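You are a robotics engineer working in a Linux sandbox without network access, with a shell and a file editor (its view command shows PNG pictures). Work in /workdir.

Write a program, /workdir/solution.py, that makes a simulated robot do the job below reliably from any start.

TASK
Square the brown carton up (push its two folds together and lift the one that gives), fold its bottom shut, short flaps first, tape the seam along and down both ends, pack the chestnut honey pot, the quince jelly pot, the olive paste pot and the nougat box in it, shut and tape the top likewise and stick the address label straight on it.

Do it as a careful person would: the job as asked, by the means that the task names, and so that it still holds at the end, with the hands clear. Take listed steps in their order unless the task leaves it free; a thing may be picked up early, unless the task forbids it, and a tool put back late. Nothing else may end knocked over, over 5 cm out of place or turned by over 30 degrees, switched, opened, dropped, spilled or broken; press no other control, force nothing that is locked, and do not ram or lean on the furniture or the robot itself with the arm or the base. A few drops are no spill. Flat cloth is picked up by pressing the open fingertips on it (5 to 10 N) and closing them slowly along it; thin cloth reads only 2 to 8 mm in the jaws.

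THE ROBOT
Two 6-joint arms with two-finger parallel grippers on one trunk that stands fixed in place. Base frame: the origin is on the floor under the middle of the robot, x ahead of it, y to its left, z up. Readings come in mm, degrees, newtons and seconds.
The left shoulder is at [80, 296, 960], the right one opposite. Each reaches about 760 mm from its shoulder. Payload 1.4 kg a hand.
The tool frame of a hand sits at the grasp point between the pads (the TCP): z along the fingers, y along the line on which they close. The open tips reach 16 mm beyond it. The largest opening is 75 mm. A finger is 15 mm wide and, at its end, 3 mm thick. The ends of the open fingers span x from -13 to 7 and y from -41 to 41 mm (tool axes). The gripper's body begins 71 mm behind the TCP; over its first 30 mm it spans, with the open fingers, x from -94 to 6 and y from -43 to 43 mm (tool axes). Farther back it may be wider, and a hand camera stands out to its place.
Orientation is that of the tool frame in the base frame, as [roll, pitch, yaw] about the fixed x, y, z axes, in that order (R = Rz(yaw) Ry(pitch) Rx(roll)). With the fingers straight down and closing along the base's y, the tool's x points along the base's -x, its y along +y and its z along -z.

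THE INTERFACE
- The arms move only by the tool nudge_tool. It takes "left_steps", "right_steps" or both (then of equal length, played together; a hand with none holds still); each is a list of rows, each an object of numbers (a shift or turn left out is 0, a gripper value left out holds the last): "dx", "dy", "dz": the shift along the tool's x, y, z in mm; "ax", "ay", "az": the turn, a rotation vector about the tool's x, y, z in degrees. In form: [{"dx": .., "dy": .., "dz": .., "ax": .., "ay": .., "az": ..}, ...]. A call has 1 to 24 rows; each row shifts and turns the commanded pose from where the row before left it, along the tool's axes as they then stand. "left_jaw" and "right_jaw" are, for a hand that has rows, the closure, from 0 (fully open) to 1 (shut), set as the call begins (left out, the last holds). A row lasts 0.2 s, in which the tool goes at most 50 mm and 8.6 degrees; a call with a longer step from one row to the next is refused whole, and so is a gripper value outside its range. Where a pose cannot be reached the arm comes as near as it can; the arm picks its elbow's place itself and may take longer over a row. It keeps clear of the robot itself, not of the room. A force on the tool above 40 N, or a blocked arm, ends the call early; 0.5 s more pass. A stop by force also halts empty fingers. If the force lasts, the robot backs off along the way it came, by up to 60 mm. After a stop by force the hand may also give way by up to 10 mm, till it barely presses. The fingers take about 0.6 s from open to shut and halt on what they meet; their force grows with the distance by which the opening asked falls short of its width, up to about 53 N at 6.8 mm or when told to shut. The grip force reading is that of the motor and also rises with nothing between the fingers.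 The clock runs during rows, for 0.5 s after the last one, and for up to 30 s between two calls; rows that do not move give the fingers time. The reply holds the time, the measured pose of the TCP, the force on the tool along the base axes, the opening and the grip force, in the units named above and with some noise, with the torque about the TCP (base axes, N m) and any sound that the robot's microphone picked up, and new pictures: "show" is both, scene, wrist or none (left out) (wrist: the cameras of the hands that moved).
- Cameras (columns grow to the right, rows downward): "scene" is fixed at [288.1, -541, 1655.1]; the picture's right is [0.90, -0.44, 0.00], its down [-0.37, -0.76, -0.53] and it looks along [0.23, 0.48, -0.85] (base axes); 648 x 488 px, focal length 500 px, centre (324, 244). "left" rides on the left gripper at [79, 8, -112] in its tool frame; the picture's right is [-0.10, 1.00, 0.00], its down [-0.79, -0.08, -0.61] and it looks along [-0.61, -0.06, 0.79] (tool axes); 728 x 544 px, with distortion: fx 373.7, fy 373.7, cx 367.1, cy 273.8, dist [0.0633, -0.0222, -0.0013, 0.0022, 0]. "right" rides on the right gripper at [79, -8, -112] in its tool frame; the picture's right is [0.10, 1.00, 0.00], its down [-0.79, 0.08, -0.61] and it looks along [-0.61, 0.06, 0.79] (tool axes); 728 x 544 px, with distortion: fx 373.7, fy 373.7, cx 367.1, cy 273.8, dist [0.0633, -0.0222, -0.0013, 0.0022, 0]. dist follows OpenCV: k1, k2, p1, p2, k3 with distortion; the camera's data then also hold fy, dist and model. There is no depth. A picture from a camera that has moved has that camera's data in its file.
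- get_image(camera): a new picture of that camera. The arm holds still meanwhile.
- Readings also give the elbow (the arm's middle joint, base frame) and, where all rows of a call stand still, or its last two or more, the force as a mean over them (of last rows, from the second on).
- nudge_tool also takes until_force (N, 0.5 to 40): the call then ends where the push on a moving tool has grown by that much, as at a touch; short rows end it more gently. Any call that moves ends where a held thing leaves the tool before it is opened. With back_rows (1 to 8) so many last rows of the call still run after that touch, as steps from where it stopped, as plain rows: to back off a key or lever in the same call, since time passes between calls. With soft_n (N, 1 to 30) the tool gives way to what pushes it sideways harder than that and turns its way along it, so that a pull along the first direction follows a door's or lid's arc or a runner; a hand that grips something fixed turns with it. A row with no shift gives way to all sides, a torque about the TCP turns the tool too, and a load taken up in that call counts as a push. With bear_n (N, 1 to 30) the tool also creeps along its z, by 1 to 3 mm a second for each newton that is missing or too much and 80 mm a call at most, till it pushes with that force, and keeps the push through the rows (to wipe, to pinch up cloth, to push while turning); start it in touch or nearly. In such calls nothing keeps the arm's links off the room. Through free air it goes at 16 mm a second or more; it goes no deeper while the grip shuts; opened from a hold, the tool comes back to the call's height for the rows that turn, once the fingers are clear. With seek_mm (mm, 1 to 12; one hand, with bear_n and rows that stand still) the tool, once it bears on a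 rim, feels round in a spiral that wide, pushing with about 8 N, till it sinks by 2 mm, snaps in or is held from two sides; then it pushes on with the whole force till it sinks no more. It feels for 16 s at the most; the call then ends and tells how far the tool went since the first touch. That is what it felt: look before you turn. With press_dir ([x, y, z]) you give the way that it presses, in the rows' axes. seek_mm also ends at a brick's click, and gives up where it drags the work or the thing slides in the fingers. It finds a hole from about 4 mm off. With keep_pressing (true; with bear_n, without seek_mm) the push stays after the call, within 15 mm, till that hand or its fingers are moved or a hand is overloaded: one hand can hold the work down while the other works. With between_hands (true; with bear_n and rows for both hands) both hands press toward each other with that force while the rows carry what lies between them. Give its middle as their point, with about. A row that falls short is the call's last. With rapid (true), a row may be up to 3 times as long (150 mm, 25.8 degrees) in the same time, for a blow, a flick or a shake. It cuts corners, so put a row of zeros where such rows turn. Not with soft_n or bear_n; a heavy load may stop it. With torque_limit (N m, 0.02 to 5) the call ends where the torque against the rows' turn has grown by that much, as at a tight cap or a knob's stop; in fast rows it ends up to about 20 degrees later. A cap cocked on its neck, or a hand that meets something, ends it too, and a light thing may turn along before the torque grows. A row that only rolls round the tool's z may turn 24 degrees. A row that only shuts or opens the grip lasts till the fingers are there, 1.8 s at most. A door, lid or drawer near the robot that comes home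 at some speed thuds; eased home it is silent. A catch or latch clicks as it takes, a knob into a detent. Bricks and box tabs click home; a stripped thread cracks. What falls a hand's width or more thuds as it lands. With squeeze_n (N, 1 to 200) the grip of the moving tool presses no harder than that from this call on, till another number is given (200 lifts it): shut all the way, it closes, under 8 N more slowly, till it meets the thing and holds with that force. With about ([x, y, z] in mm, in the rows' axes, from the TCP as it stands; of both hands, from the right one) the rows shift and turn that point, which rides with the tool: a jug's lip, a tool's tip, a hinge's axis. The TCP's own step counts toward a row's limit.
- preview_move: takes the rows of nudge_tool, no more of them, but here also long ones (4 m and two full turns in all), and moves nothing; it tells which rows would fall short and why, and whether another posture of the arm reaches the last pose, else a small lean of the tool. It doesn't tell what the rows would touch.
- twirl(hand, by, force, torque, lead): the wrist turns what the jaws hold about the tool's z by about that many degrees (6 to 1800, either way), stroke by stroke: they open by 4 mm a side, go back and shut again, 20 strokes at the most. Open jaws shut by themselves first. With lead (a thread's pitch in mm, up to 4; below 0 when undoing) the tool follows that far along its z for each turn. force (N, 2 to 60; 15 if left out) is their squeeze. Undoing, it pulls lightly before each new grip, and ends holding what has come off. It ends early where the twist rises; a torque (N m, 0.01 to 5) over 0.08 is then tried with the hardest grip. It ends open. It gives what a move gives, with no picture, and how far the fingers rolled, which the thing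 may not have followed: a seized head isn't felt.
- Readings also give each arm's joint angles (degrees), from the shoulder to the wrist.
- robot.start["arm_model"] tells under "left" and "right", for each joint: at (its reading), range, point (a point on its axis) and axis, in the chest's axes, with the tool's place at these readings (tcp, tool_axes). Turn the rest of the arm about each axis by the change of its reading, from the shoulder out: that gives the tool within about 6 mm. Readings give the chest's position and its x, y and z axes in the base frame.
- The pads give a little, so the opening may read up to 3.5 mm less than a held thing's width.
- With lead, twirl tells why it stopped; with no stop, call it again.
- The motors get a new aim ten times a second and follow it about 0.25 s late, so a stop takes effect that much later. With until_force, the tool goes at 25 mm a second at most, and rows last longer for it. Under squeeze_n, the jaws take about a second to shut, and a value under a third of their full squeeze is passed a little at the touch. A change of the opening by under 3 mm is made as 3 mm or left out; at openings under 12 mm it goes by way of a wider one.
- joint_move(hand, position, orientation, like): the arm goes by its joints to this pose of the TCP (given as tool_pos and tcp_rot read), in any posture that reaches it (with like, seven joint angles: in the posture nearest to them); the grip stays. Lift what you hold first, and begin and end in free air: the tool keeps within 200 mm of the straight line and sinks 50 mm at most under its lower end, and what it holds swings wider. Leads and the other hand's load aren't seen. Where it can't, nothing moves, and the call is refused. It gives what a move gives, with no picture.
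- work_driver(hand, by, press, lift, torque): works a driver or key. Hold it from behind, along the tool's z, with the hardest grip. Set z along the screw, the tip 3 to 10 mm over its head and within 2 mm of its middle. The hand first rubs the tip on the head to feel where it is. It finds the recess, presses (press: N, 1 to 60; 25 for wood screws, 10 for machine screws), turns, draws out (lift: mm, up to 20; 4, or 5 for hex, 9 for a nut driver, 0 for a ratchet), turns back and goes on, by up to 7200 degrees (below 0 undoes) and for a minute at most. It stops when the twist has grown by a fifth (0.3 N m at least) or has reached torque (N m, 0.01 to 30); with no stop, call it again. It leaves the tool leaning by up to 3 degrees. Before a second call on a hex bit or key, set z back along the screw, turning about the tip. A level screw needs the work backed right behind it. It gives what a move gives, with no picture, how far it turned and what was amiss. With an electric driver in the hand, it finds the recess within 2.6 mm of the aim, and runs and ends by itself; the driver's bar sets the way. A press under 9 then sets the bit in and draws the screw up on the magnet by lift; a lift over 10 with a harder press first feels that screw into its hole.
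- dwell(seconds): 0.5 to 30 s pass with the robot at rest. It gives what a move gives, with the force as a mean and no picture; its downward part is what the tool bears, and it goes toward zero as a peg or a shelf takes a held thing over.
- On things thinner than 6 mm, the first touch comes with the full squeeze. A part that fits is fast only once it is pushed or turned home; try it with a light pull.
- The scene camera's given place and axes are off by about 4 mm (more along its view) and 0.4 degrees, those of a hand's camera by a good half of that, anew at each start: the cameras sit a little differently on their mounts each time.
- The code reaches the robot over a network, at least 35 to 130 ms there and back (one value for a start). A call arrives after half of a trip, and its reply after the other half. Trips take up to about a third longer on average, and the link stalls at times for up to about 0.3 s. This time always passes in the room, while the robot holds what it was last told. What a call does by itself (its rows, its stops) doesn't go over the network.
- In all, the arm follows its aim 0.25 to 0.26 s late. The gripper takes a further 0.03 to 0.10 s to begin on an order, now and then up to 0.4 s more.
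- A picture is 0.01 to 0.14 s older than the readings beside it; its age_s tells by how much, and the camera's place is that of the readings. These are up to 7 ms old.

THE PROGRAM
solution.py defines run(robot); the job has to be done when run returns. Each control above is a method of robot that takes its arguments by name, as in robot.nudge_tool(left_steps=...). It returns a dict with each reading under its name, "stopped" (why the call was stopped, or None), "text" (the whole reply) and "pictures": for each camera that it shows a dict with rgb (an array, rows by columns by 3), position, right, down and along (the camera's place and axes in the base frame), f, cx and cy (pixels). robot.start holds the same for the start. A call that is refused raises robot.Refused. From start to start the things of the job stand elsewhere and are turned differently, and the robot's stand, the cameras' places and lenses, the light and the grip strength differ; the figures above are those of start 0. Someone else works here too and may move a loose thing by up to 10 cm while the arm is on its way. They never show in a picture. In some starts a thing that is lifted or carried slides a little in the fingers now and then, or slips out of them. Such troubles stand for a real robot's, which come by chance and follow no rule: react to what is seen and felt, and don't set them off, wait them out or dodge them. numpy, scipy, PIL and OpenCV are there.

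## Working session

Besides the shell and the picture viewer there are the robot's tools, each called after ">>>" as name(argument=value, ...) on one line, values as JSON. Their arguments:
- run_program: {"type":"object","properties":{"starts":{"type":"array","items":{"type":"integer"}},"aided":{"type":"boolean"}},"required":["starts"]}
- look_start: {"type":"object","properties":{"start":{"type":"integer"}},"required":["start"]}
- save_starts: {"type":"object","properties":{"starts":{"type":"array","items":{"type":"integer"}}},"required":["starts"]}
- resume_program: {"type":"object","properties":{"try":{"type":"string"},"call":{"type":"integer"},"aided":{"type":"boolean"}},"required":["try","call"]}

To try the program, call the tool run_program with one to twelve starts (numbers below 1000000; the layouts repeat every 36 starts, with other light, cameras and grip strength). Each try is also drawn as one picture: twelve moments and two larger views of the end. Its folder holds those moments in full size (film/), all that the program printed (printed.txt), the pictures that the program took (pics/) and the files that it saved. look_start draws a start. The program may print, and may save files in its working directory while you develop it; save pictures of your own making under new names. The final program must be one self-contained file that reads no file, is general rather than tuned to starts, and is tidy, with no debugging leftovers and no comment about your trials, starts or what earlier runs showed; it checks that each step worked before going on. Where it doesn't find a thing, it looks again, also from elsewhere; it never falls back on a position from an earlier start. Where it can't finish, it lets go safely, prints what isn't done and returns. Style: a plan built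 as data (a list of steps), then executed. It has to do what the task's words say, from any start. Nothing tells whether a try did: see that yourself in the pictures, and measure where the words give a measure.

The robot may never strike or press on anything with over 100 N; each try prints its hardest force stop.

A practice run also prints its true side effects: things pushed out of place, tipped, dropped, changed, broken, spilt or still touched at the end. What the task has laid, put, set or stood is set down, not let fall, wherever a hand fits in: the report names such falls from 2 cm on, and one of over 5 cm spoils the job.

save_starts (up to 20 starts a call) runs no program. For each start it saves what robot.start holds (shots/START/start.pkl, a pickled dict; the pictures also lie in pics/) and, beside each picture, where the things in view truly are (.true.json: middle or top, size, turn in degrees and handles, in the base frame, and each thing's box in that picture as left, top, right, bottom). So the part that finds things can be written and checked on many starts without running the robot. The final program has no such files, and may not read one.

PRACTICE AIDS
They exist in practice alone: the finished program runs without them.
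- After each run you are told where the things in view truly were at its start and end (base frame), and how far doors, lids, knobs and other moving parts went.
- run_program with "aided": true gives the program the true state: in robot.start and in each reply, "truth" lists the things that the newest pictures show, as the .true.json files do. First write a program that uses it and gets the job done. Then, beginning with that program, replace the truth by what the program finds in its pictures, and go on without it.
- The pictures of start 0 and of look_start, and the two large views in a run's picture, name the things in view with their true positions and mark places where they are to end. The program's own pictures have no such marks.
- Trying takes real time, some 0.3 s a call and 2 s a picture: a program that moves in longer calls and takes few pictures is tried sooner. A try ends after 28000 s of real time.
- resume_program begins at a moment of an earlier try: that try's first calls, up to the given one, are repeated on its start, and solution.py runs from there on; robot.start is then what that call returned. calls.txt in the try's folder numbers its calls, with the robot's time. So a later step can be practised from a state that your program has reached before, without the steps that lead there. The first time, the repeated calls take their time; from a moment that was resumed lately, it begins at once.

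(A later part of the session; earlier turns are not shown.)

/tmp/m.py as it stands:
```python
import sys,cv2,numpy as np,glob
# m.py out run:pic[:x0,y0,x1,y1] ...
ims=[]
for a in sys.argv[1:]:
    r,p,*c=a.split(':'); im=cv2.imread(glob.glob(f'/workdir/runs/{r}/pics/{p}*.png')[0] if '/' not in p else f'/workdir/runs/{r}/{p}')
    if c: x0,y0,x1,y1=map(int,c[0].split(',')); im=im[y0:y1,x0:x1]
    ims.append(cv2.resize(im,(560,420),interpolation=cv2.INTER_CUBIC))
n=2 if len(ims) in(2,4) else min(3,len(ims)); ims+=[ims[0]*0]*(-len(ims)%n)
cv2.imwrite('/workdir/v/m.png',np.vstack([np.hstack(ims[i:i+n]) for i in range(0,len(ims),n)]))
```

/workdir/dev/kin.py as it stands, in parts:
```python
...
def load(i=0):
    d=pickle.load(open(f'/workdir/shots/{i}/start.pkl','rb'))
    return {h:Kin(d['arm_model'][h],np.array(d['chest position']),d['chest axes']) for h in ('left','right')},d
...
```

View /workdir/v/m.png

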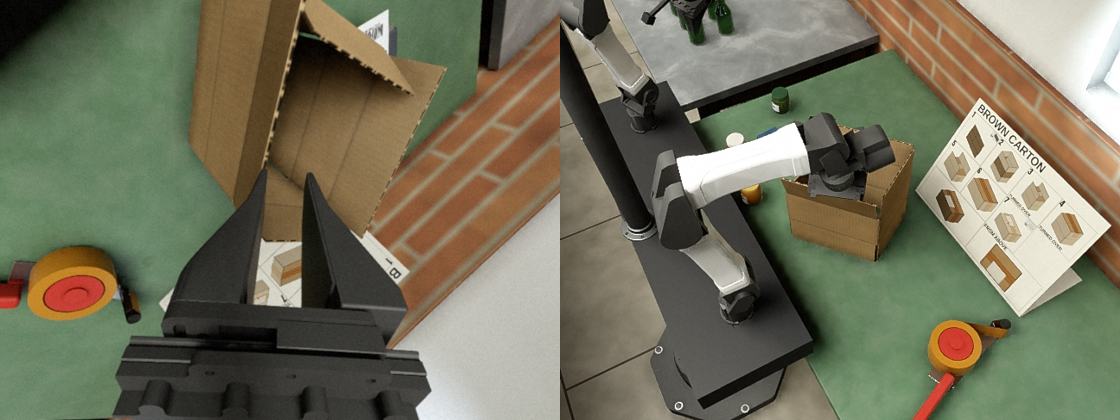

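```bash
cd /workdir; ls -la v/m.png; sed -n '318,338p' runs/088_start60/calls.txt | cut -c1-140; ls runs/088_start60/pics | grep -E "^3[0-6].*png" | tr '\n' ' '
```

```text
-rw-r--r-- 1 agent agent 751607 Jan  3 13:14 v/m.png
318 563.1 s nudge_tool
319 563.1 s get_image
320 563.7 s get_image
321 565.8 s nudge_tool
322 566.9 s nudge_tool
323 568.1 s nudge_tool
324 569.8 s nudge_tool
325 571.0 s nudge_tool
326 572.2 s nudge_tool
327 573.4 s nudge_tool
328 574.5 s nudge_tool
329 575.7 s nudge_tool
330 577.0 s nudge_tool
331 578.4 s nudge_tool
332 579.9 s nudge_tool
333 581.1 s nudge_tool
334 581.2 s get_image
335 584.3 s nudge_tool
336 584.4 s get_image
337 585.1 s get_image
338 587.4 s nudge_tool
312_scene.png 317_scene.png 319_right.png 320_scene.png 333_scene.png 335_right.png 336_scene.png 348_scene.png 350_left.png 351_scene.png 365_scene.png 367_right.png 368_scene.png 
```

```bash
cd /workdir; python /tmp/m.py 088_start60:320 088_start60:333 088_start60:348 088_start60:350; cat runs/088_start60/pics/336_scene.json | head -c 400; ls runs/088_start60/pics | grep png | wc -l; grep -c get_image runs/088_start60/calls.txt; ls runs/088_start60/pics | tail -3; tail -1 runs/088_start60/calls.txt
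```

```text
{"position": [-8.3, -858.2, 1935.1], "right": [0.873, -0.4876, 0.0], "down": [-0.3942, -0.7057, -0.5887], "along": [0.2871, 0.514, -0.8084], "f": 670.4, "cx": 324.0, "cy": 244.0, "age_s": 0.061}154
151
787_left.png
788_right.json
788_right.png
751 1326.8 s get_image
```

View /workdir/v/m.png

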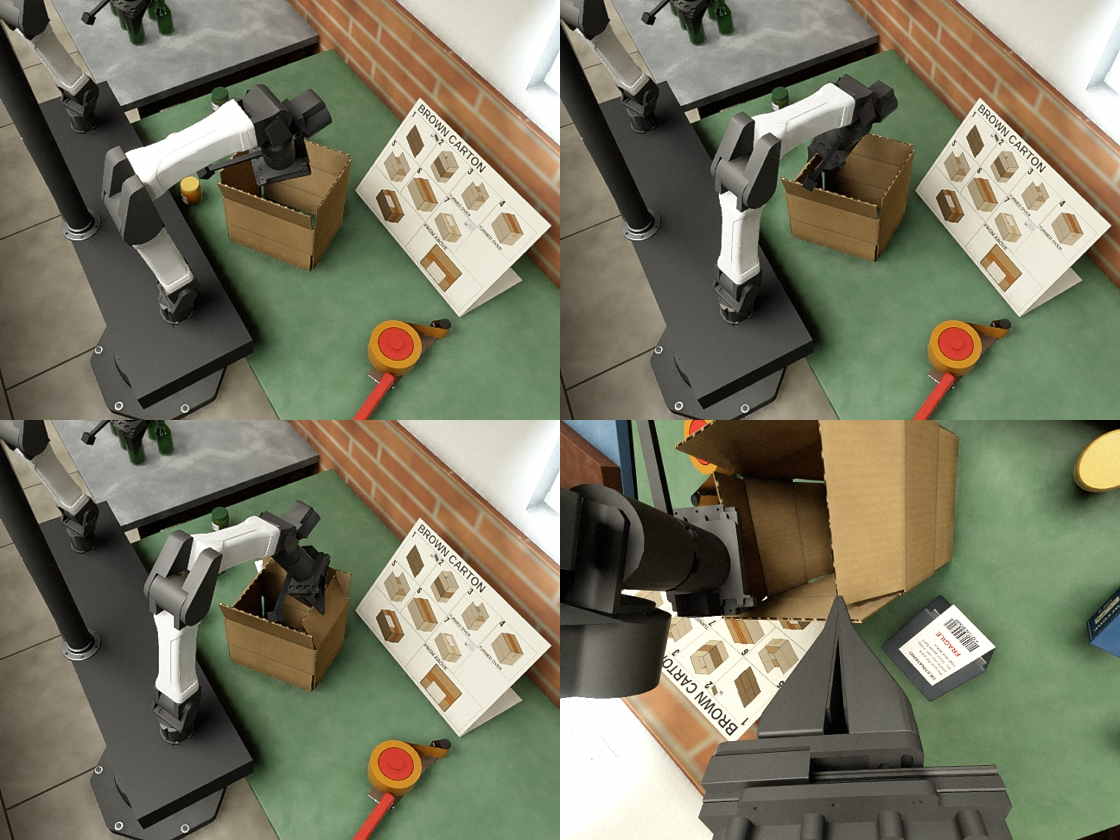

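```bash
cd /workdir; python /tmp/m.py 088_start60:365:150,0,500,260 088_start60:367
```

```text
(no output)
```

View /workdir/v/m.png

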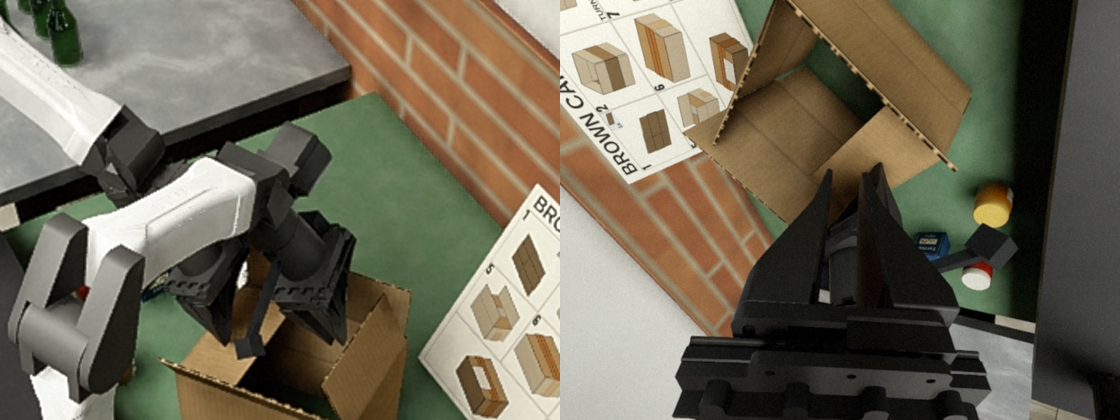

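```bash
cd /workdir; python - <<'E'
import pickle
d=pickle.load(open('runs/089_start56/guard.pkl','rb'))
print(type(d),len(d))
n=0
for x in d:
    s=[v for v in x if isinstance(v,str) and len(v)>20]
    if s and 'short' in s[0]:
        print(s[0][:400]); n+=1
        if n>1: break
E
grep -h -i "short by\|out of reach" runs/088_*/log.txt runs/088_*/printed.txt | cut -c1-330 | head -8; cat dev/dv.py | head -70
```

```text
<class 'list'> 764
  #86 right hand out of reach, approached as far as the arm can: row 1 (row 1: the arm would meet the other arm; short by 8.0 mm and 2.0 degrees)
  #193 right hand out of reach, approached as far as the arm can: row 2 (row 2: the arm would meet the other arm; short by 5.0 mm and 0.0 degrees)
  #211 left hand out of reach, approached as far as the arm can: row 3 (row 3: the arm would meet the other arm; short by 7.0 mm and 2.0 degrees)
  #214 right hand out of reach, approached as far as the arm can: row 2 (row 2: the arm would meet the other arm; short by 16.0 mm and 0.0 degrees)
  #746 left hand out of reach, approached as far as the arm can: row 17 (row 17: the arm would meet the robot's body; short by 5.0 mm and 1.0 degrees)
  #837 right hand out of reach, approached as far as the arm can: row 2 (row 2: the arm would meet the robot's body; short by 4.0 mm and 0.0 degrees)
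  #215 left hand out of reach, approached as far as the arm can: row 21 (row 21: the arm would meet the other arm; short by 16.0 mm and 2.0 degrees)
  #257 left hand out of reach, approached as far as the arm can: row 23 (row 23: the arm would meet the other arm; short by 21.0 mm and 0.0 degrees)
"""development harness: checkpoints, logging"""
import sys, pickle, os, time, traceback, gzip
sys.path.insert(0,'/workdir/dev')
from main import *
import main
np.set_printoptions(precision=1,suppress=True,linewidth=220)
class Proxy:
    def __init__(s,r,n=0): s._r=r; s.n=n; s.start=r.start; s.Refused=r.Refused; s.truth={}; s.t=0; s.fresh={}
    def __getattr__(s,k):
        f=getattr(s._r,k)
        def g(**kw):
            r=f(**kw); s.n+=1; s.t=r.get('t',s.t)
            if r.get('truth'): s.fresh={t['name']:t for t in r['truth']}; s.truth.update(s.fresh)
            if r.get('stopped'): print(f'  STOP#{s.n}',r['stopped'][:110])
            for l in r.get('text','').split('\n'):
                if not l.startswith(('heard: rip','left_','right_','t:','chest','left joints','right joints','stopped','taken','force stops','stops so')) and l.strip() and 'stops so far' not in l: print(f'  #{s.n}',l[:150])
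            return r
        return g
def state(job,tag='',cams=('scene',),gun=False,names=()):
    rb=job.rig.robot; T={}; vs=[]
    for c in cams: vs.append(job.rig.picture(c)); T.update(rb.fresh)
    o=f'{tag} #{rb.n} |'
    for n,t in sorted(T.items(),key=lambda k:(k[0].split()[-2:],k[0])):
        if n=='brown carton': o+=f" C{[int(v) for v in t['centre']]} y{t['yaw']:.0f} t{t['tilt']}"
        elif 'flap' in n or 'wall' in n:
            if n.endswith(('right wall','back wall')) and 'brown carton left wall' in T: continue
            o+=' '+''.join(w[0] for w in n.split()[2:]).replace('bf','B').replace('tf','T')+f"{t['now']:.0f}"
        elif ('gun' in n and gun) or ('tape' in n and 'gun' not in n) or any(k in n for k in names): o+=f" {n[:10]}{t.get('centre')} y{t.get('yaw')} t{t.get('tilt')}"
    print(o); return vs
def rep(job,h,tag=''):
    a=job.rig[h]; e=change_between(a.tool,a.goal)
    print(f'{tag} {h[0]} p{a.tool[:3,3]} lag{e[:3]} {e[3:]} F{a.force} w{a.width} q{a.q.round().astype(int)}')
def save(job,name):
    rb=job.rig.robot; job.rig.robot=None; keep={k:job.__dict__.pop(k) for k in ('views','fit') if k in job.__dict__}
    pickle.dump((job,rb.n,rb.truth),open(f'ck_{name}.pkl','wb')); job.rig.robot=rb; job.__dict__.update(keep); print(f'== {name} call {rb.n} t{rb.t}')
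def restore(robot,run,name):
    job,n,truth=pickle.load(open(f'/workdir/runs/{run}/ck_{name}.pkl','rb')); job.rig.robot=Proxy(robot,n); job.rig.robot.truth=truth
    for k,v in Job.__new__(Job).__dict__.items(): pass
    job.__dict__.setdefault('gun',None); job.rig.__dict__.setdefault('heard',[]); c=job.carton
    if c is not None and 'tipped' not in c.__dict__: job.keep(Carton(np.r_[place(c.frame,c.folds()[:2].mean(0))[:2],yaw_of(c.frame[:3,2])],c.opened))
    return job
def begin(robot):
    rb=Proxy(robot); rb.truth={t['name']:t for t in robot.start.get('truth',[])}; return Job(rb)
def dump(obj,name):
    for v in obj.get('views',[]): v.likeness={}; v.colours=v.colours.astype(np.float16)
    pickle.dump(obj,open(name,'wb'))
    for v in obj.get('views',[]): v.colours=v.colours.astype(np.float32)
def undump(name):
    obj=pickle.load(open(name,'rb'))
    for v in obj.get('views',[]): v.colours=v.colours.astype(np.float32)
    return obj
def draw(view,parts=(),frame=None,col=(255,0,255),im=None,wire=False):
    if im is None:
        im=view.rgb[:,:,::-1].copy(); cv2.drawContours(im,cv2.findContours(view.hidden,1,1)[0],-1,(255,255,0),1)
    if wire:
        for p in parts: cv2.polylines(im,[cv2.convexHull(np.clip(view.project(p,frame)*8,-2e5,2e5).astype(np.int32))],True,col,1,shift=3)
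    elif len(parts): cv2.drawContours(im,cv2.findContours(view.outline(parts,frame),1,1)[0],-1,col,1)
    return im
def truth_things(job):
    T=job.rig.robot.truth; job.rig.things.pop('unknown',None)
    for n,t in T.items():
        if 'centre' in t and 'size' in t and 'carton' not in n and 'label' not in n.replace('label feeder','') and 'gun' not in n:
            job.rig.things[n]=[Box(flat_pose(*t['centre'][:2],t['yaw'],t['centre'][2]),t['size'])]
    print(list(job.rig.things))
def tip_pose(point,rotation): return pose(point-rotation@TIP,rotation)
def pad_pose(point,rotation,width,side): return pose(point-rotation@vec(-1,side*width/2,15),rotation)
def check(job,h,T,skip=('table','carton','other'),w=None):
    q,room=job.rig[h].reach(T); c=job.rig.clearance(h,q,skip=skip,width=w); print(h,q.round(),round(float(room)),round(float(c))); return room>0 and c>-3
def tilts(rig,n,z,spread,x=None):
    zz=unit(unit(z)+rig.random.normal(0,1,(n,3))*rig.random.uniform(0,spread,(n,1)))
```

```bash
cd /workdir; for s in 39 66; do awk -v s=">> 7 " 'index($0,s)==1{p=1;print;next} /^>> /{p=0} p' runs/088_start$s/log.txt | sed 's/  */ /g; s/\[ /[/g' | cut -c1-150 | head -34 | grep -v "off [01] "; done
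```

```text
>> 7 fold the short bottom flaps down 611s
right [17.9 9.2 19.2] [487.3 -199.6 959.5] [28.9 16.9 -94.2] [53.3 -22.3 -81.6]
 grasp [-1.1 -0.5 -2.1 -0.3 0.4 0. ] 2.9
 bent [-1.7 -0.3 -0.2 -0.4 0.3 0.1] [1.2 3.8 3.6]
 #205 v2 fit [415.6 -132.6 -145.3] o87 B[0 30 -16 29] T[0 1 1 0] q0.95/92
 [locked] #206 bB-17 fB-0 lB31 rB27 C[486,-88,851] y125 t90 lw87 bT0 lT0
right [33.6 20.2 2.1] [393.8 -211.1 980.2] [31.6 61. -72.7] [28.1 17.4 -94.4]
left [29.7 17.1 1.5] [371.1 -27.9 952.1] [33.5 -25. -90.9] [12.8 -57.3 -80.9]
 #211 left hand out of reach, approached as far as the arm can: row 3 (row 3: the arm would meet the other arm; short by 7.0 mm and 2.0 degrees)
RETRY an arm has fallen short
 #214 right hand out of reach, approached as far as the arm can: row 2 (row 2: the arm would meet the other arm; short by 16.0 mm and 0.0 degrees)
 #228 v5 fit [403.6 -256.2 -168.4] o84 B[1 23 -17 28] T[0 0 1 -1] q0.96/319
left [41.5 18.5 1.7] [375.7 -122.9 861.5] [24.3 -65.9 -71.2] [50.9 -48.4 -71.2]
right [21.8 17.5 3.8] [420.1 -372.4 861.9] [33.9 58. -74.1] [4.8 67. -74.1]
 #255 v5 fit [424.9 -126.3 -142.2] o84 B[1 23 -17 28] T[0 0 1 -1] q0.42/165
RETRY the carton is not to be seen as it should be
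 #264 v3 fit [428.6 -142.9 -146.4] o72 B[-3 22 -17 28] T[2 1 0 0] q0.94/206
left [43.9 15.5 0.6] [347.4 -12.3 861.5] [28.1 -64. -71.6] [44.9 -53.5 -71.6]
right [25.1 16.7 3.2] [474.5 -233. 859.8] [26.9 75.8 -59.4] [4.6 80.3 -59.4]
 #291 v5 fit [438.8 -135.8 -130.1] o72 B[-3 22 -17 28] T[2 1 0 0] q0.10/25
RETRY the carton is not to be seen as it should be
7 fold the short bottom flaps down: Trouble('the carton is not to be seen as it should be') @attempt
 [fail] #299 bB-18 fB-4 lB8 rB21 C[502,-93,851] y-175 t90 bT0 rT0
>> 7 fold the short bottom flaps down 635s
right [14.9 9.2 19.2] [505.9 -202.9 959.5] [28. 18.4 -94.2] [53.4 -22.2 -81.6]
 grasp [0.1 -0.2 -1.2 -0. 0.4 -0.1] 2.8
 bent [-0.3 -1.6 0.2 -0.5 -0. -0.1] [0. 0.5 2.8]
 #223 v2 fit [448. -127.4 -142.5] o84 B[-2 31 -10 30] T[2 -2 0 0] q0.95/94
 [locked] #224 bB-11 fB-2 lB30 rB27 C[511,-72,852] y128 t90 lw84 bT1 lT-1
right [24.4 15.3 2. ] [430.6 -195.3 981.4] [23.5 54.1 -80.8] [23.2 14.2 -96.2]
left [23.3 16.1 0.8] [416.6 -11. 951.5] [41.6 -23.2 -87.9] [42.7 -45.6 -78.1]
 off 2 [2.5 9.4 3.3] [-2.1 2. 4. ]
 off 3 [0.2 7.6 4. ] [-1.9 0.9 5.7]
 off 4 [-3. 5.2 3.4] [-0.9 -1.7 6.2]
 off 5 [-5.5 3.3 3.1] [-0.1 -2.8 8.8]
 off 6 [-7.1 1.2 -0.1] [0.1 -2.2 10.2]
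 off 7 [-7.9 0.1 -4.4] [0.8 -3. 10.9]
 off 7 [-5.8 1.6 -5.8] [3.4 -2.3 5.9]
 #246 v5 fit [433. -119.8 -144.8] o85 B[-3 28 -14 101] T[-1 -11 2 1] q0.64/263
 [shortL] #247 bB-13 fB-1 lB21 rB112 C[496,-66,863] y124 t91 bT1 fT4 rT1
right [36.5 14.5 4.8] [425.9 -186. 980.9] [32.5 59.3 -73.6] [44.6 25.9 -85.7]
 off 2 [5.7 -3.3 3.3] [3.8 -4.2 4.6]
 off 3 [6.4 -4. 5.4] [1.6 -2.3 3. ]
 off 4 [0.9 -2.8 5.1] [1.1 -2.5 5.3]
 off 5 [-4.7 -1.1 4.6] [1.5 -2.4 5.9]
 off 6 [-5.5 0.2 2.4] [1.1 -1.5 6. ]
 off 6 [-5.6 -0.2 2.4] [-1.8 -3.5 3.8]
 [shorts] #259 bB-13 fB-1 lB101 rB75 C[481,-39,852] y123 t90 lw89 bT0 rT1
left [13.7 6. 30.5] [449. 3.6 963.8] [54.4 -79.2 -27.7] [70.5 -67.9 -20.6]
 grasp [0.8 -0.5 0.6 0.1 0. -0.1] 2.8
 bent [-4. 1. -37. 5.8 2.4 -0.9] [-3.2 8.2 10.9]
```

```bash
cd /workdir; for s in 66; do awk -v s=">> 7 " 'index($0,s)==1{p=1;print;next} /^>> /{p=0} p' runs/088_start$s/log.txt | sed 's/  */ /g; s/\[ /[/g' | cut -c1-150 | tail -n +35 | head -36| grep -v "off [01] "; done; cat src/h_goods.py
```

```text
 #279 v3 fit [389.7 -90.8 -135.5] o88 B[1 85 -12 66] T[0 -2 0 1] q0.84/222
RETRY the long flap does not stay over the short ones
 #287 v3 fit [391.4 -88.7 -135.3] o88 B[1 86 -13 68] T[1 -2 0 1] q0.96/213
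left [22. 16.1 1.8] [303.8 4.3 861.9] [30. -60.1 -74.1] [18.3 -64.7 -74.1]
right [17.5 21.5 4.9] [475.5 -182.2 861.6] [-11.3 68.1 -72.3] [1.6 69. -72.3]
 #308 v2 fit [448.6 -117.6 -147.4] o88 B[-1 87 -12 68] T[1 -2 0 0] q0.94/143
 [locked] #309 bB-13 fB-1 lB61 rB67 C[516,-67,851] y123 t90 bT0 fT0 rT1
right [30.8 19.3 1.8] [430. -199.5 982.7] [29.1 59.2 -75.2] [24.1 14. -96. ]
left [30.1 18. 0.3] [345.9 -44.9 951.9] [43.1 -23.2 -87.2] [26.6 -40.4 -87.5]
 off 2 [-5.6 12.5 -5. ] [-3.4 3.2 -0.9]
 off 3 [-4.2 5.6 5.5] [-3.4 1.8 -0.2]
 off 4 [-1.9 0.7 10.6] [-3.3 2.4 0.8]
 off 5 [-0.3 -1.3 12.5] [-0.3 0.3 3.9]
 off 6 [-0. -1.7 14. ] [-0.6 -0.1 6. ]
 off 7 [2.4 -2.5 16.1] [-0.4 -0.3 4.8]
 off 7 [2.6 -2.6 17. ] [0.4 -0.5 6. ]
 #327 v4 fit [440.9 -113.6 -146. ] o87 B[-3 70 -15 107] T[-3 -6 3 -5] q0.75/189
 [shortL] #328 bB-13 fB-1 lB61 rB114 C[507,-62,859] y123 t92 lw87 bT1 rT1
right [14.6 11.4 13. ] [404.2 -158.6 956. ] [4.5 39.1 -91.9] [16.2 9.7 -98.2]
 off 2 [16.7 -1.2 5.5] [-3.1 -3.4 8.2]
 off 3 [5.4 0.6 10.2] [-1.4 -2.4 4.8]
 off 3 [2.6 0.9 10.7] [-0.1 -0.6 5.2]
 [shorts] #337 bB-30 fB-1 lB61 rB68 C[421,131,871] y172 t116 lw87 bT-109 fT1 rT0
left [15. 7.3 25.2] [459.2 10.2 964.6] [52.2 -79.7 -30.6] [70.3 -67.4 -22.7]
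 grasp [-3.7 8.6 -24.7 4.5 5.1 1.6] 0.0
RETRY the flap is not in the fingers
 #366 v9 fit [440.9 -113.6 -146. ] o87 B[-3 97 -15 95] T[-3 -6 3 -5] q0.05/41
RETRY the carton is not to be seen as it should be
7 fold the short bottom flaps down: Trouble('the carton is not to be seen as it should be') @attempt
 [fail] #372 bB-16 fB-1 lB61 rB68 C[417,245,866] y158 t109 lw87 !olive paste [508,303,753] y178 t0 bT-79 fT-0 rT-4

    # ---- the goods

    def spot(self, name, views, about, reach):
        return spot_good(name, views, about, reach, self.screens(name, 'leaflet', 'unknown'))

    def find_good(self, name, views=()):
        """Looks for a good where it stood, then farther around and from more places. Tells how far it has gone."""
        rig, (was,) = self.rig, self.rig.things[name]
        views, middle = [rig.picture('scene'), *views], was.frame[:3, 3]
        found = self.spot(name, views, middle, 12) if len(views) > 1 else None
        if found is None:
            self.views = [view for sight in (-Z, vec(.8, -.2, -1)) if (view := rig.look(LEFT, middle, sight, 380))]
            self.views.append(rig.picture('scene'))
            found = self.search(name, lambda seen: self.spot(name, seen, middle, 50 * len(seen)))
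        rig.things[name] = [found]
        return norm(found.corners()[:, None] - was.corners()).min(1).max()

    def work_area(self):
        return [block((-130, 135), (-100, 140), (0, 0), pose(np.r_[middle, 0], axes(Z, SEAM))).corners()
                for middle in (self.bench, self.packing)]

    def set_aside(self, name, outlines=()):
        """Stands a good where the left hand gets at it with ease, clear of these outlines and of the work."""
        rig, count = self.rig, 4000
        spots = rig.random.uniform((max(self.front + 50, 250), 50, 0), (600, self.side - 45, 0), (count, 1, 3))
        room = np.min([apart(spots, outline) for outline in [*outlines, *self.work_area()]], 0)
        others = np.min([apart(spots, corners) for corners in self.screens(name, 'carton', 'gun')], 0)
        away, yaws = (spots[:, 0] - shoulder_axis(LEFT))[:, :2], rig.random.uniform(-180, 180, count)
        cost = (np.maximum(110 - room, 0) ** 2 / 40 + np.maximum(75 - others, 0) ** 2 / 15
                + 0.1 * np.abs(norm(away) - 370) + 0.2 * np.abs(wrap(yaws, 180)) * (name == NOUGAT))
        targets = pose(spots[:, 0], spin(2, yaw_of(away.T) + yaws)) @ good_at(name, 0, 0).frame
        self.carry(name, targets, cost, [95 * Z, 30 * Z, 5 * Z, -1 * Z])
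        print('aside', name, rig.things[name][0].frame[:2, 3])

    def make_room(self, outlines=()):
        """Sets aside the goods that stand in these outlines or where the carton is to be worked on."""
        for _ in range(8):
            names = [name for name in self.loose for outline in [*outlines, *self.work_area()]
                     if apart(self.rig.things[name][0].corners(), outline) < 18]
            if not names:
                return
            first_possible(lambda name: self.set_aside(name, outlines), list(dict.fromkeys(names + self.loose)))

    def carrying(self, name, targets, cost, descent):
        """The left hand's way from over a good to the best of the targets; also its grip, its width and that target."""
        rig, count, (body,) = self.rig, len(targets), self.rig.things[name]
        sideways = unit(np.cross(body.frame[:3, 3] - shoulder_axis(LEFT), Z))

        def gripped(axis):
            tilt, stretch = rig.random.uniform(-45, 45, count), rig.random.choice([0, 0, 10, 20], count)
            grips = pose((body.half[2] - 14) * Z, spin(2, 90 - 90 * axis) @ DOWN @ spin(1, tilt))
            turns = rig.random.choice([0, 180], count) if name == NOUGAT else rig.random.uniform(0, 360, count)
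            starts = body.frame @ pose(rotation=spin(2, turns)) @ grips
            above = pose(starts[:, :3, 3] + 70 * Z, turn(np.outer(stretch, sideways)) @ starts[:, :3, :3])
            lean = np.minimum(-28 - tilt, 0)
            ends = [shifted(targets @ grips, by) @ pose(rotation=spin(1, lean * ramp(by[2], 70, 190))) for by in descent]
            ways = np.stack([above, starts] + ends, 1)
            k = rig.choose(LEFT, ways, cost + 0.1 * np.abs(tilt) + 0.5 * stretch, [name], 2 * body.half[axis] + 6)
            print(name, rig.chosen, tilt[k].round(), stretch[k], axis)
            return ways[k], grips[k], 2 * body.half[axis], targets[k]
        return first_possible(gripped, (1, 0))

    def reach_for(self, name, *where):
        """Brings the left hand over a good, and fits its way of carrying to where the good is seen from there."""
        rig = self.rig
        for _ in range(4):
            (body,), (way, *rest) = rig.things[name], self.carrying(name, *where)
            rig.travel(LEFT, way[0], jaws={LEFT: 75}, margin=15, hold=2)
            gone = self.find_good(name, [rig.picture(LEFT)])
            print('gone', round(gone))
            if gone < 12:
                change = change_between(body.frame, rig.things[name][0].frame)
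                twist = wrap(change[5], 180) * (name == NOUGAT) * Z
                way[:2] = shifted(turned(way[:2], twist, body.frame[:3, 3]), change[:3])
                return way, *rest
        raise Trouble(f'the {name} does not stay where it is seen')

    def carry(self, name, targets, cost, descent):
        """Takes a good and stands it at one of the targets, coming down through the given offsets."""
        rig, (way, grip, width, target) = self.rig, self.reach_for(name, targets, cost, descent)
        (body,) = rig.things[name]
        if abs(self.grasp(LEFT, way[0], way[1], width + 20, 10 if name == NOUGAT else 25) - width + 2) > 4:
            raise Trouble(f'the {name} is not in the fingers')
        rig[LEFT].carry(name, type(body)(inverse(grip), 2 * body.half).balls(16))
        rig.move({LEFT: way[0]}, step=12)
        rig.travel(LEFT, way[2], step=28, twist=7, margin=18)
        rig.guide(LEFT, 0 * Z)
        for frame in way[2:]:
            off = rig.glide({LEFT: frame}, step=12)
        print('off', off[LEFT], rig[LEFT].force)
        rig[LEFT].carry()
        rig.things[name] = [type(body)(target, 2 * body.half)]
        rig.grip(LEFT, width + 9, hold=4)
        rig.glide({LEFT: way[-3:1:-1]}, step=16)

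    def pack(self, name):
        random, carton, count = self.rig.random, self.carton, 4000
        if self.troubled and not self.inside(name):
            self.find_good(name)
        along = carton.outward(self.sides()[0])
        across, (u, v) = np.cross(along, Z), SLOTS[name]
        spot, slide = carton.frame[:3, 3] + u * along + v * across, along * 16 * (name != NOUGAT)
        yaws = yaw_of(-along) + random.uniform(-1, 1, count) * (6 if name == NOUGAT else 16)
        targets = good_at(name, *spot[:2], 0, TABLE + 6).frame @ pose(rotation=spin(2, yaws))
        descent = [(25 - u) * along - v * across + 195 * Z, slide + 100 * Z, slide + 50 * Z, slide + 6 * Z, 0 * Z]
        try:
            if not self.inside(name):
                self.carry(name, targets, 0, descent)
        except NoRoom:
            first_possible(self.set_aside, self.loose)
            self.carry(name, targets, 0, descent)
        self.loose.remove(name)

    def inside(self, name):
        return (np.abs(inverse(self.carton.frame) @ self.rig.things[name][0].frame)[:2, 3] < (LENGTH / 2, WIDTH / 2)).all()

    def check_goods(self):
        """Looks into the carton for the top of each good; packs what is found elsewhere."""
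        rig, views = self.rig, []
        for hand in HANDS:
            views += filter(None, [rig.look(hand, self.carton.frame[:3, 3], -Z, 330)])
            rig.park(hand)
            print('inside', np.array([top_shows(name, views, rig.things[name][0].frame) for name in GOODS]) * 10)
            self.loose = [name for name in GOODS if top_shows(name, views, rig.things[name][0].frame) < 0.3]
            if not self.loose:
                return
        name = self.loose[0]
        self.find_good(name)
        self.pack(name)
        raise Trouble(f'the {name} does not show in the carton')
```

```bash
cd /workdir; python - <<'E'
import re,glob
for f in sorted(glob.glob('runs/088_*/log.txt')):
    L=open(f).read().split('\n'); st=0; out=[]
    for i,l in enumerate(L):
        if l.startswith('>> '): st=int(l.split()[1])
        if l.startswith('   off') and not L[i+1].startswith('   off') and st in(7,8,19,20):
            v=[[float(x) for x in g.split()] for g in re.findall(r'\[([^\]]*)\]',l)]
            n=len(v)//2
            nxt=next((m for m in L[i+1:i+6] if m.startswith('   [')),'')
            fl=' '.join(re.findall(r'\b[%s]%s-?\d+'%('lr' if st in(7,19) else 'bf','B' if st<10 else 'T'),nxt))
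            out.append(f"{st}:"+','.join(f'z{v[k][2]:.0f}F{v[n+k][2]:.0f}' for k in range(n))+f'({fl})')
    print(f[9:16],' '.join(out))
E
```

```text
start37 
start39 7:z-0F2()
start46 7:z-5F9(lB26 rB73) 7:z9F3(lB26 rB117) 7:z6F3(lB100 rB93) 8:z7F5,z3F6(bB53 fB52) 19:z7F10(lT28 rT106) 19:z3F2(lT98 rT98) 20:z7F10,z3F5(bT52 fT52)
start49 7:z-2F6(lB27 rB104) 7:z6F3(lB100 rB88) 8:z5F6,z4F5(bB51 fB52) 19:z9F7(lT27 rT107) 19:z5F4(lT98 rT99) 20:z5F8,z4F4(bT52 fT52)
start53 7:z-4F8(lB26 rB104) 7:z7F3(lB101 rB91) 8:z6F8,z4F5(bB52 fB52) 19:z6F7(lT27 rT105) 19:z4F2(lT98 rT98) 20:z6F8,z4F6(bT52 fT52)
start56 7:z-3F6(lB27 rB83) 7:z5F3(lB105 rB75) 7:z13F6(lB63 rB117) 7:z8F2(lB102 rB102) 8:z6F3,z4F9(bB52 fB52) 19:z7F6(lT27 rT103) 19:z4F3(lT98 rT99) 20:z8F13,z3F6(bT52 fT52)
start60 7:z-3F22(lB27 rB80) 7:z3F4(lB99 rB94) 8:z7F16,z2F4(bB52 fB53)
start66 7:z-6F6(lB21 rB112) 7:z2F4(lB101 rB75) 7:z17F6(lB61 rB114) 7:z11F5(lB61 rB68)
```

```bash
cd /workdir; sed 's/  */ /g; s/\[ /[/g' runs/088_start37/log.txt | grep -v "^ off\|^ . tip" | cut -c1-170 | head -75
```

```text
>> 0 find the flat carton 0s
== 0 call 42 t68.2
>> 1 find the other things 103s
table 254.0 486.0 bench [420. -120.] [380. -55.]
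 [end] #57 bB0 fB0 rB-0 C[495,-92,722] y-100 t0 bT0 rT-0
== 1 call 57 t99.3
>> 2 lay the carton out 145s
right [14. 9.2 18.5] [329.1 -96.4 885.7] [89.2 21.7 -39.7] [24.2 -9. -96.6]
slide [494.9 -90.5 -9.6] [435.3 -84.9 -0.2] 33
left [21.6 24.6 1.1] [468. -17.3 747.1] [-0.4 -1.8 -100. ] [-0.4 -1.8 -100. ]
right [34.5 17.3 0. ] [473.8 -343.2 747. ] [-0. 0. -100.] [-0. 0. -100.]
 [end] #79 bB0 lB0 rB-0 C[424,-81,722] y-90 t0 lw2 bT0 rT-0
== 2 call 79 t136.4
>> 3 square the carton up 207s
 #86 right hand out of reach, approached as far as the arm can: row 1 (row 1: the arm would meet the other arm; short by 8.0 mm and 2.0 degrees)
RETRY an arm has fallen short
right [14.4 9.2 18.6] [337.4 -73.9 885.7] [87.2 28.9 -39.6] [25. -9.9 -96.3]
slide [422.1 -78.4 -0.6] [443.2 -64.1 3.7] 27
olive paste pot [26.9 34.1 0.7] -7.0 0 1
gone 13
olive paste pot [17. 25.8 1.2] 7.0 0 1
gone 12
olive paste pot [15.5 34.3 2. ] -3.0 0 1
gone 11
 grasp [-0.5 0.7 0.4 -0.1 0.2 0.4] 49.7
off [-0.3 -0.9 -0.2 0.1 0.4 0.3] [0.2 -0.3 -0.6]
aside olive paste pot [430.7 354.4]
left [28.6 24. 0. ] [403.1 -23.7 747. ] [-0.1 -0. -100. ] [-0.1 -0. -100. ]
right [40.1 20.4 0. ] [427.8 -276.8 747. ] [-0. 0. -100.] [-0. 0. -100.]
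 STOP#155 stopped in row 4 (right hand): the force on the tool passed its limit at 40 N (the readings are from after the
RETRY stopped in row 4 (right hand): the force on the tool passed its limit at 40 N (the readings are from after the stop); the commanded pose is now the measured one
right [14. 9.2 18.5] [338.6 -78.1 885.7] [86.7 30. -39.7] [24.4 -9.2 -96.5]
slide [470.8 -52.1 0.5] [443.5 -58. 5.1] 26
left [23.7 22.8 0.2] [444.2 -31.6 747. ] [0.2 -0.3 -100. ] [0.2 -0.3 -100. ]
right [33.1 20.4 0. ] [454.7 -277.2 747. ] [0. -0. -100.] [0. -0. -100.]
right [14.1 9.2 18.5] [326.1 -71.8 885.7] [88.3 25.1 -39.7] [24.3 -9.1 -96.6]
slide [432.2 -64.4 1.9] [432.2 -64.4 1.9] 4
 #193 right hand out of reach, approached as far as the arm can: row 2 (row 2: the arm would meet the other arm; short by 5.0 mm and 0.0 degrees)
RETRY an arm has fallen short
3 square the carton up: Trouble('an arm has fallen short') @attempt
 [fail] #201 bB-18 fB0 rB0 C[433,-70,722] y-88 t0 !olive paste [423,345,753] y-99 t0 bT-1 rT1
```

```bash
cd /workdir; cat src/f_square.py
```

```text
    # ---- squaring up

    def low_ways(self, carton, heading, tilts, swings, points, width, count=2500):
        """Ways for the rear finger's end through points in the flat carton's axes; and their cost.

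        The hand points down and along a heading. High above the table it may come to point a little otherwise.
        """
        random, points = self.rig.random, np.array(points, float)
        share = np.maximum(points[:, 2] - 65, 0) / 85
        tilt = random.uniform(*tilts[::2], (count, 1)) + share * random.uniform(0, 30, (count, 1))
        swing = random.uniform(*swings, (count, 1)) + share * random.uniform(-25, 25, (count, 1))
        flip = random.choice([-1, 1], (count, 1, 1))
        rotation = axes(spin(2, swing) @ heading * sin(tilt)[..., None] - cos(tilt)[..., None] * Z, y=flip * heading)
        ways = by_tip(place(flat_pose(*carton.spot), points), rotation, vec(-1, 0, 15) - (3 + width / 2) * flip * Y)
        return ways, np.abs(tilt[:, 0] - tilts[1]) + 20 * np.abs(swing).max(1) / np.abs(swings).max()

    def hook_way(self, carton, skip=()):
        """How one left finger gets under the edge of the upper layer's long flap and bends it up."""
        bending = [(-48.5 - FLAP * cos(angle), 2 + FLAP * sin(angle)) for angle in (0, 8, 20, 34, 49)]
        points = [(x, -122, z) for x, z in [(-160, 40), (-141, 8), (-136, 0), *bending, (-145, 48)]]
        ways, cost = self.low_ways(carton, carton.ahead, (25, 38, 45), (-20, 20), points, HOOKING)
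        return ways[self.rig.choose(LEFT, ways[:, [0, 1, -2]], cost, ['carton', 'other', *skip], HOOKING, [])]

    def pin_way(self, carton, skip=()):
        """How the left fingertips get under that flap onto the lower layer."""
        points = [(x, -80, z) for x, z in [(-152, 35), (-142, 12), (-114, 10), (-113, 1)]]
        ways, cost = self.low_ways(carton, carton.ahead, (25, 35, 42), (-25, 25), points, 0)
        sweep = block((-108, 130), (-270, 180), (75, 190), flat_pose(*carton.spot))
        return ways[self.rig.choose(LEFT, ways[:, :-1], cost, ['carton', 'other', *skip], 0, [sweep])]

    def push_way(self, carton, pin, skip=()):
        """How one right finger gets under the right fold, takes it up and over, and lets it come back."""
        def arc(angle, off=0):
            radius = WIDTH - min(angle, 90) / 12
            return -LENGTH / 2 - 1 - radius * cos(angle) - 5 * sin(angle) - off, radius * sin(angle)
        there = [(-295, 40), (-281, 8), (-275, 0), *map(arc, (0, 6, 16, 30, 45, 60, 75, 90, 108))]
        points = [(-92, y, z) for y, z in there + [arc(85), arc(65, 15), arc(60, 60)]]
        ways, cost = self.low_ways(carton, carton.left, (25, 45, 55), (-50, 35), points, HOOKING)
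        return ways[self.rig.choose(RIGHT, ways[:, [0, 1, 7, 11, -1]], cost, ['carton', *skip], HOOKING, [],
                                    other=self.rig[LEFT].reach(pin[-1])[0], apart=18)]

    def lead_finger(self, hand, way, pushes):
        """Leads the tip of the lower finger along a way, with a push at each frame but the first. Tells what it missed."""
        rig, missed = self.rig, []
        rig.travel(hand, way[0], jaws={hand: HOOKING}, margin=15)
        rig.guide(hand, TIP - np.sign(way[0, 2, 1]) * (HOOKING / 2 + TIP_HALF[1]) * Y)
        for share in (0.2, 0.6):
            rig.glide({hand: partway(*way[:2], share)})
        for target, push in zip(way[1:], pushes):
            missed.append(rig.glide({hand: target}, {hand: push})[hand][:3])
            HOOK(self, 'finger', hand, missed[-1])
        return np.array(missed)

    def slides(self):
        """The flat carton at moments on ways to where it has room to be squared up, the best way first."""
        carton, random, count = self.carton, self.rig.random, 3000
        middle, frame = carton.frame[:3, 3] * (1, 1, 0), flat_pose(*carton.spot)
        wish = vec(max(460, self.front + 135), -140, 0)
        shifts = wish - middle + random.normal(0, (25, 55, 0), (count, 3))
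        turns = wrap(random.normal(-15, 9, count) - carton.spot[2])
        shifts[0], turns[0] = 0, 0
        shares, lead = np.linspace(0, 1, 7), random.choice([0.3, 1, 3], (count, 1))
        moves = pose(middle + shifts[:, None] * np.minimum(shares * np.maximum(lead, 1), 1)[..., None],
                     spin(2, turns[:, None] * np.minimum(shares / np.minimum(lead, 1), 1))) @ pose(-middle)

        def corners(x, y, some):
            return block(x, y, (0, 0), frame).corners()[::2] @ np.swapaxes(some[..., :3, :3], -1, -2) + some[..., None, :3, 3]
        tight = self.room_around(corners((-131, 131), (-274, 114), moves), (12, 0, 12, 12))
        ends = corners((-131, 131), (-300, 150), moves[:, -1])
        pin, push, wrist = (moves[:, -1] @ frame @ (x, y, 0, 1) for x, y in ((-135, -80), (-92, -285), (-220, -122)))
        cost = (0.15 * norm(middle + shifts - wish) + 25 * (turns != 0)
                + 10 * (tight - tight[:, :1]).max(1) + self.room_around(ends, (0, 0, 15, 15))
                + 2 * np.maximum([self.front - pin[:, 0], 265 - push[:, 0], 215 - wrist[:, 0],
                                  norm(wrist[:, :2] - shoulder_axis(LEFT)[:2]) - 535], 0).sum(0))
        self.cost = np.sort(cost)[0]
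        return [[carton.moved(move) for move in moves[k]] for k in np.argsort(cost)[np.arange(15) ** 2]]

    def plan_squaring(self):
        def tried(path):
            self.hook_way(path[-1], GOODS)
            self.push_way(path[-1], self.pin_way(path[-1], GOODS), GOODS)
            self.upending(squared(path[-1]), ['other', *GOODS])
            self.passing = []
            return path
        return first_possible(tried, self.slides())

    def slide(self, path):
        """Both hands' fingertips draw the flat carton over the table."""
        rig, ways, other, count = self.rig, {}, None, 2000
        for hand, span in ((LEFT, (-45, 90)), (RIGHT, (-255, -160))):
            rotation, lean = self.leaning(count)
            spots = rig.random.uniform((-40, span[0], 11), (40, span[1], 11), (count, 3))
            way = np.stack([touching(place(flat_pose(*state.spot), spots), Z, rotation) for state in path[:1] + path], 1)
            way[:, 0] = shifted(way[:, 0], 45 * Z)
            ways[hand] = self.pick(hand, path[:1] + path, (way, lean), 0, ['other'] * (other is None), other)
            other = rig[hand].reach(ways[hand])[0]
        for hand, way in ways.items():
            rig.travel(hand, way[0], jaws={hand: 0}, margin=15)
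            rig.guide(hand, TIP)
        for k, force in [(1, 0), *((k, 7) for k in range(1, len(path) + 1)), (-1, 0)]:
            rig.glide({hand: way[k] for hand, way in ways.items()}, dict.fromkeys(HANDS, -force * Z), step=8)
        rig.glide({hand: shifted(way[-1], 50 * Z) for hand, way in ways.items()}, step=12)
        self.keep(path[-1])

    def find_flat_carton(self, hand):
        """Looks at the flat carton anew. Tells how far it lay from where it was thought to be."""
        rig, was = self.rig, self.carton
        views = [rig.picture('scene')]
        for sight in (-Z, vec(.5, 0, -1), vec(0, .5 * SIDE[hand], -1)):
            views += filter(None, [rig.look(hand, place(was.frame, (-60 * SIDE[hand], 0, -40)), sight, 320)])
            for guess in (was.spot, spot_flat_carton(views)):
                if guess is not None:
                    if cos(guess[2] - was.spot[2]) < 0:
                        guess = half_turned(guess)
                    self.fit = Fit(flat_shape, guess, (15, 15, 5), views, 24, {'card': self.screens('carton', 'leaflet')})
                    if self.fit.quality > 0.6 and self.fit.matched > 40:
                        self.keep(was.changed(spot=self.fit.values, opened=FLAT))
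                        return norm(self.carton.rim() - was.rim()).max()
        raise Trouble('the flat carton is not to be seen')

    def lay_out(self):
        """Takes the goods out of the way and draws the flat carton to where both hands can work on it."""
        for _ in range(4):
            path = self.plan_squaring()
            stays = norm(path[-1].spot - path[0].spot) < 1
            print('slide', path[0].spot, path[-1].spot, round(self.cost))
            self.make_room([state.rim() for state in path]
                           + [block((-200, 131), (-300, 140), (0, 0), flat_pose(*path[-1].spot)).corners()])
            if self.find_flat_carton(LEFT) < 15:
                if stays:
                    return
                error = flat_pose(*self.carton.spot) @ inverse(flat_pose(*path[0].spot))
                self.rig.park(RIGHT)
                self.slide([state.moved(error) for state in path])
                if self.find_flat_carton(LEFT) < 20:
                    return

    def bare_lower_layer(self):
        """The left hand bends a flap of the upper layer up, while the right one keeps the carton from sliding."""
        rig, carton, count = self.rig, self.carton, 2000
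        rig.park(RIGHT)
        way = self.hook_way(carton)
        rotation, lean = self.leaning(count)
        spots = place(flat_pose(*carton.spot), rig.random.uniform((0, -170, 11), (80, -90, 11), (count, 3)))
        holds = np.stack([touching(spots + height * Z, Z, rotation) for height in (45, 0)], 1)
        hold = holds[rig.choose(RIGHT, holds, lean, ['carton'], 0, [], other=rig.joints(LEFT, way[-2:-1]), apart=45)]
        rig.travel(LEFT, way[0], jaws={LEFT: HOOKING}, margin=15)
        rig.travel(RIGHT, hold[0], jaws={RIGHT: 0}, margin=15)
        self.press(RIGHT, hold, 10)
        pushes = [ahead * carton.ahead + up * Z for ahead, up in ((0, 0), (0, -1), (4, 0), (5, 5), (5, 5), (5, 4), (6, 3), (0, 0))]
        for _ in range(2):
            if (self.lead_finger(LEFT, way, pushes)[3:5] @ carton.ahead).mean() > -11:
                break
        self.keep(carton.folded(BOTTOM, {BACK: RAISED}))
        self.lift_off(RIGHT)
        rig.back_off(LEFT, 30)
        self.find_flat_carton(RIGHT)

    def square_up(self):
        """The left hand holds the lower layer fast while the right one pushes the folds together and lifts its own."""
        rig = self.rig
        if self.carton.opened > 35:
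            return
        if self.find_flat_carton(LEFT) > 15 or self.troubled:
            self.lay_out()
        if self.carton.flaps[BOTTOM, BACK] > RAISED / 2:
            self.bare_lower_layer()
        rig.park(RIGHT)
        pin, way = first_possible(lambda _: (pin := self.pin_way(self.carton), self.push_way(self.carton, pin)), range(4))
        rig.travel(LEFT, pin[0], jaws={LEFT: 0}, margin=10, hold=3)
        self.press(LEFT, pin[1:], 12)
        HOOK(self, 'pinned')
        left, self.passing = self.carton.left, [self.carton.changed(opened=angle) for angle in range(10, 70, 7)]
        self.lead_finger(RIGHT, way, [ahead * left + up * Z for ahead, up in (
            (0, 0), (0, -1), (6, 0), (8, 3), (8, 2), (8, 2), (8, 1), (6, 0), (4, 0), (4, 0), (4, 0))])
        HOOK(self, 'raised')
        self.keep(squared(self.carton))
        rig.robot.dwell(seconds=4)
        rig.glide({RIGHT: way[-3:]}, step=10)
        for target in pin[::-1]:
            rig.glide({LEFT: target})
        rig.park(LEFT)
        self.find_carton([RIGHT], 14, (3, 3, 8, 3), others=self.passing[:4:3])
        if self.carton.opened < 35:
            self.keep(self.carton.folded(BOTTOM, {BACK: RAISED * (self.carton.opened > 8)}))
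            raise Trouble('the carton has stayed flat')

    def upending(self, carton, skip=()):
        """How the right hand stands the tube on its top flaps by the raised flap, and bends that straight again.

        Also tells how the tube then stands.
        """
        def tried(angle):
            goal = Carton((0, 0, yaw_of(-FAR) + angle), carton.opened + 14, 90, carton.flaps)
            goal = goal.moved(pose(np.r_[self.bench - goal.frame[:2, 3], 0]))
            states = [carton, carton, carton.changed(lift=60), goal.changed(lift=40),
                      *self.folding(BOTTOM, {BACK: 0}, {BACK: -8}, start=goal)[1:]]
            return self.pick(RIGHT, states, self.pinches(states, BOTTOM, BACK), 16, skip), states[-1]
        return first_possible(tried, (6, 15, -5))

    def stand_on_head(self):
        rig, carton = self.rig, self.carton
        if carton.tipped:
            return
        way, standing = self.upending(carton)
        self.pinch(RIGHT, way)
        rig.move({RIGHT: way[2]}, step=10)
        rig[RIGHT].carry('carton', carton.balls(way[1]))
        rig.travel(RIGHT, way[3], step=22, twist=6, margin=15)
        rig.move({RIGHT: way[4]}, step=6)
        rig[RIGHT].carry()
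        self.keep(standing)
        rig.move({RIGHT: way[5:]}, step=7, twist=3.5)
        self.let_go(RIGHT, 30)
        self.find_carton([RIGHT], shear=8, flaps=(3, 3, 8, 3))

    def push_past_square(self, angle, share):
        """The right hand holds its end of the standing tube; the left one pushes the opposite fold on toward it.

        The end walls turn by a share of the angle's change, the long walls by the rest.
        """
        rig, carton, (left, right, _, near) = self.rig, self.carton, self.sides()

        def at(opened, middle):
            sheared = carton.changed(opened=opened).folded(BOTTOM, {right: 0})
            return sheared.placed(middle, left, spin(2, share * (opened - 90)) @ SEAM)
        moves, far = table_moves(np.r_[self.bench, 0], 110, 10)
        tight = self.room_around(at(angle, self.bench).rim() + moves[:, None, :3, 3], (25, 25, 30, 25))
        middle = self.bench + moves[np.argmin(far + 5 * tight), :2, 3]
        stages = np.linspace(np.r_[carton.opened, carton.frame[:2, 3]], np.r_[angle, middle], 6)[1:]
        states = [carton] * 2 + [at(stage[0], stage[1:]) for stage in stages] + [at(88, self.bench)]
        holding = self.pick(RIGHT, states, self.pinches(states, BOTTOM, right), 16, ['other'])
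        pushing = self.pick(LEFT, states, self.clasps(states, near, (-85, 0, 25)), other=rig.joints(RIGHT, holding))
        self.pinch(RIGHT, holding)
        rig.travel(LEFT, pushing[0], jaws={LEFT: 0}, margin=15)
        rig.move({LEFT: pushing[1:-1], RIGHT: holding[1:-1]}, step=7, twist=3.5, hold=20)
        HOOK(self, 'past')
        rig.move({LEFT: pushing[-1], RIGHT: holding[-1]}, step=7, twist=3.5)
        self.keep(states[-1])
        self.let_go(RIGHT, 30)
        rig.park(LEFT)
        self.find_carton([RIGHT], shear=8, flaps=4)

    def set_square(self):
        for angle in (138, 150, 155):
            if self.carton.opened < 78:
                first_possible(lambda how: self.push_past_square(*how),
                               [(angle - less, share) for less in (0, 15) for share in (0.4, 0.6, 0.2)])
        if abs(self.carton.opened - 90) > 16:
            raise Trouble('the tube does not stay square')
```

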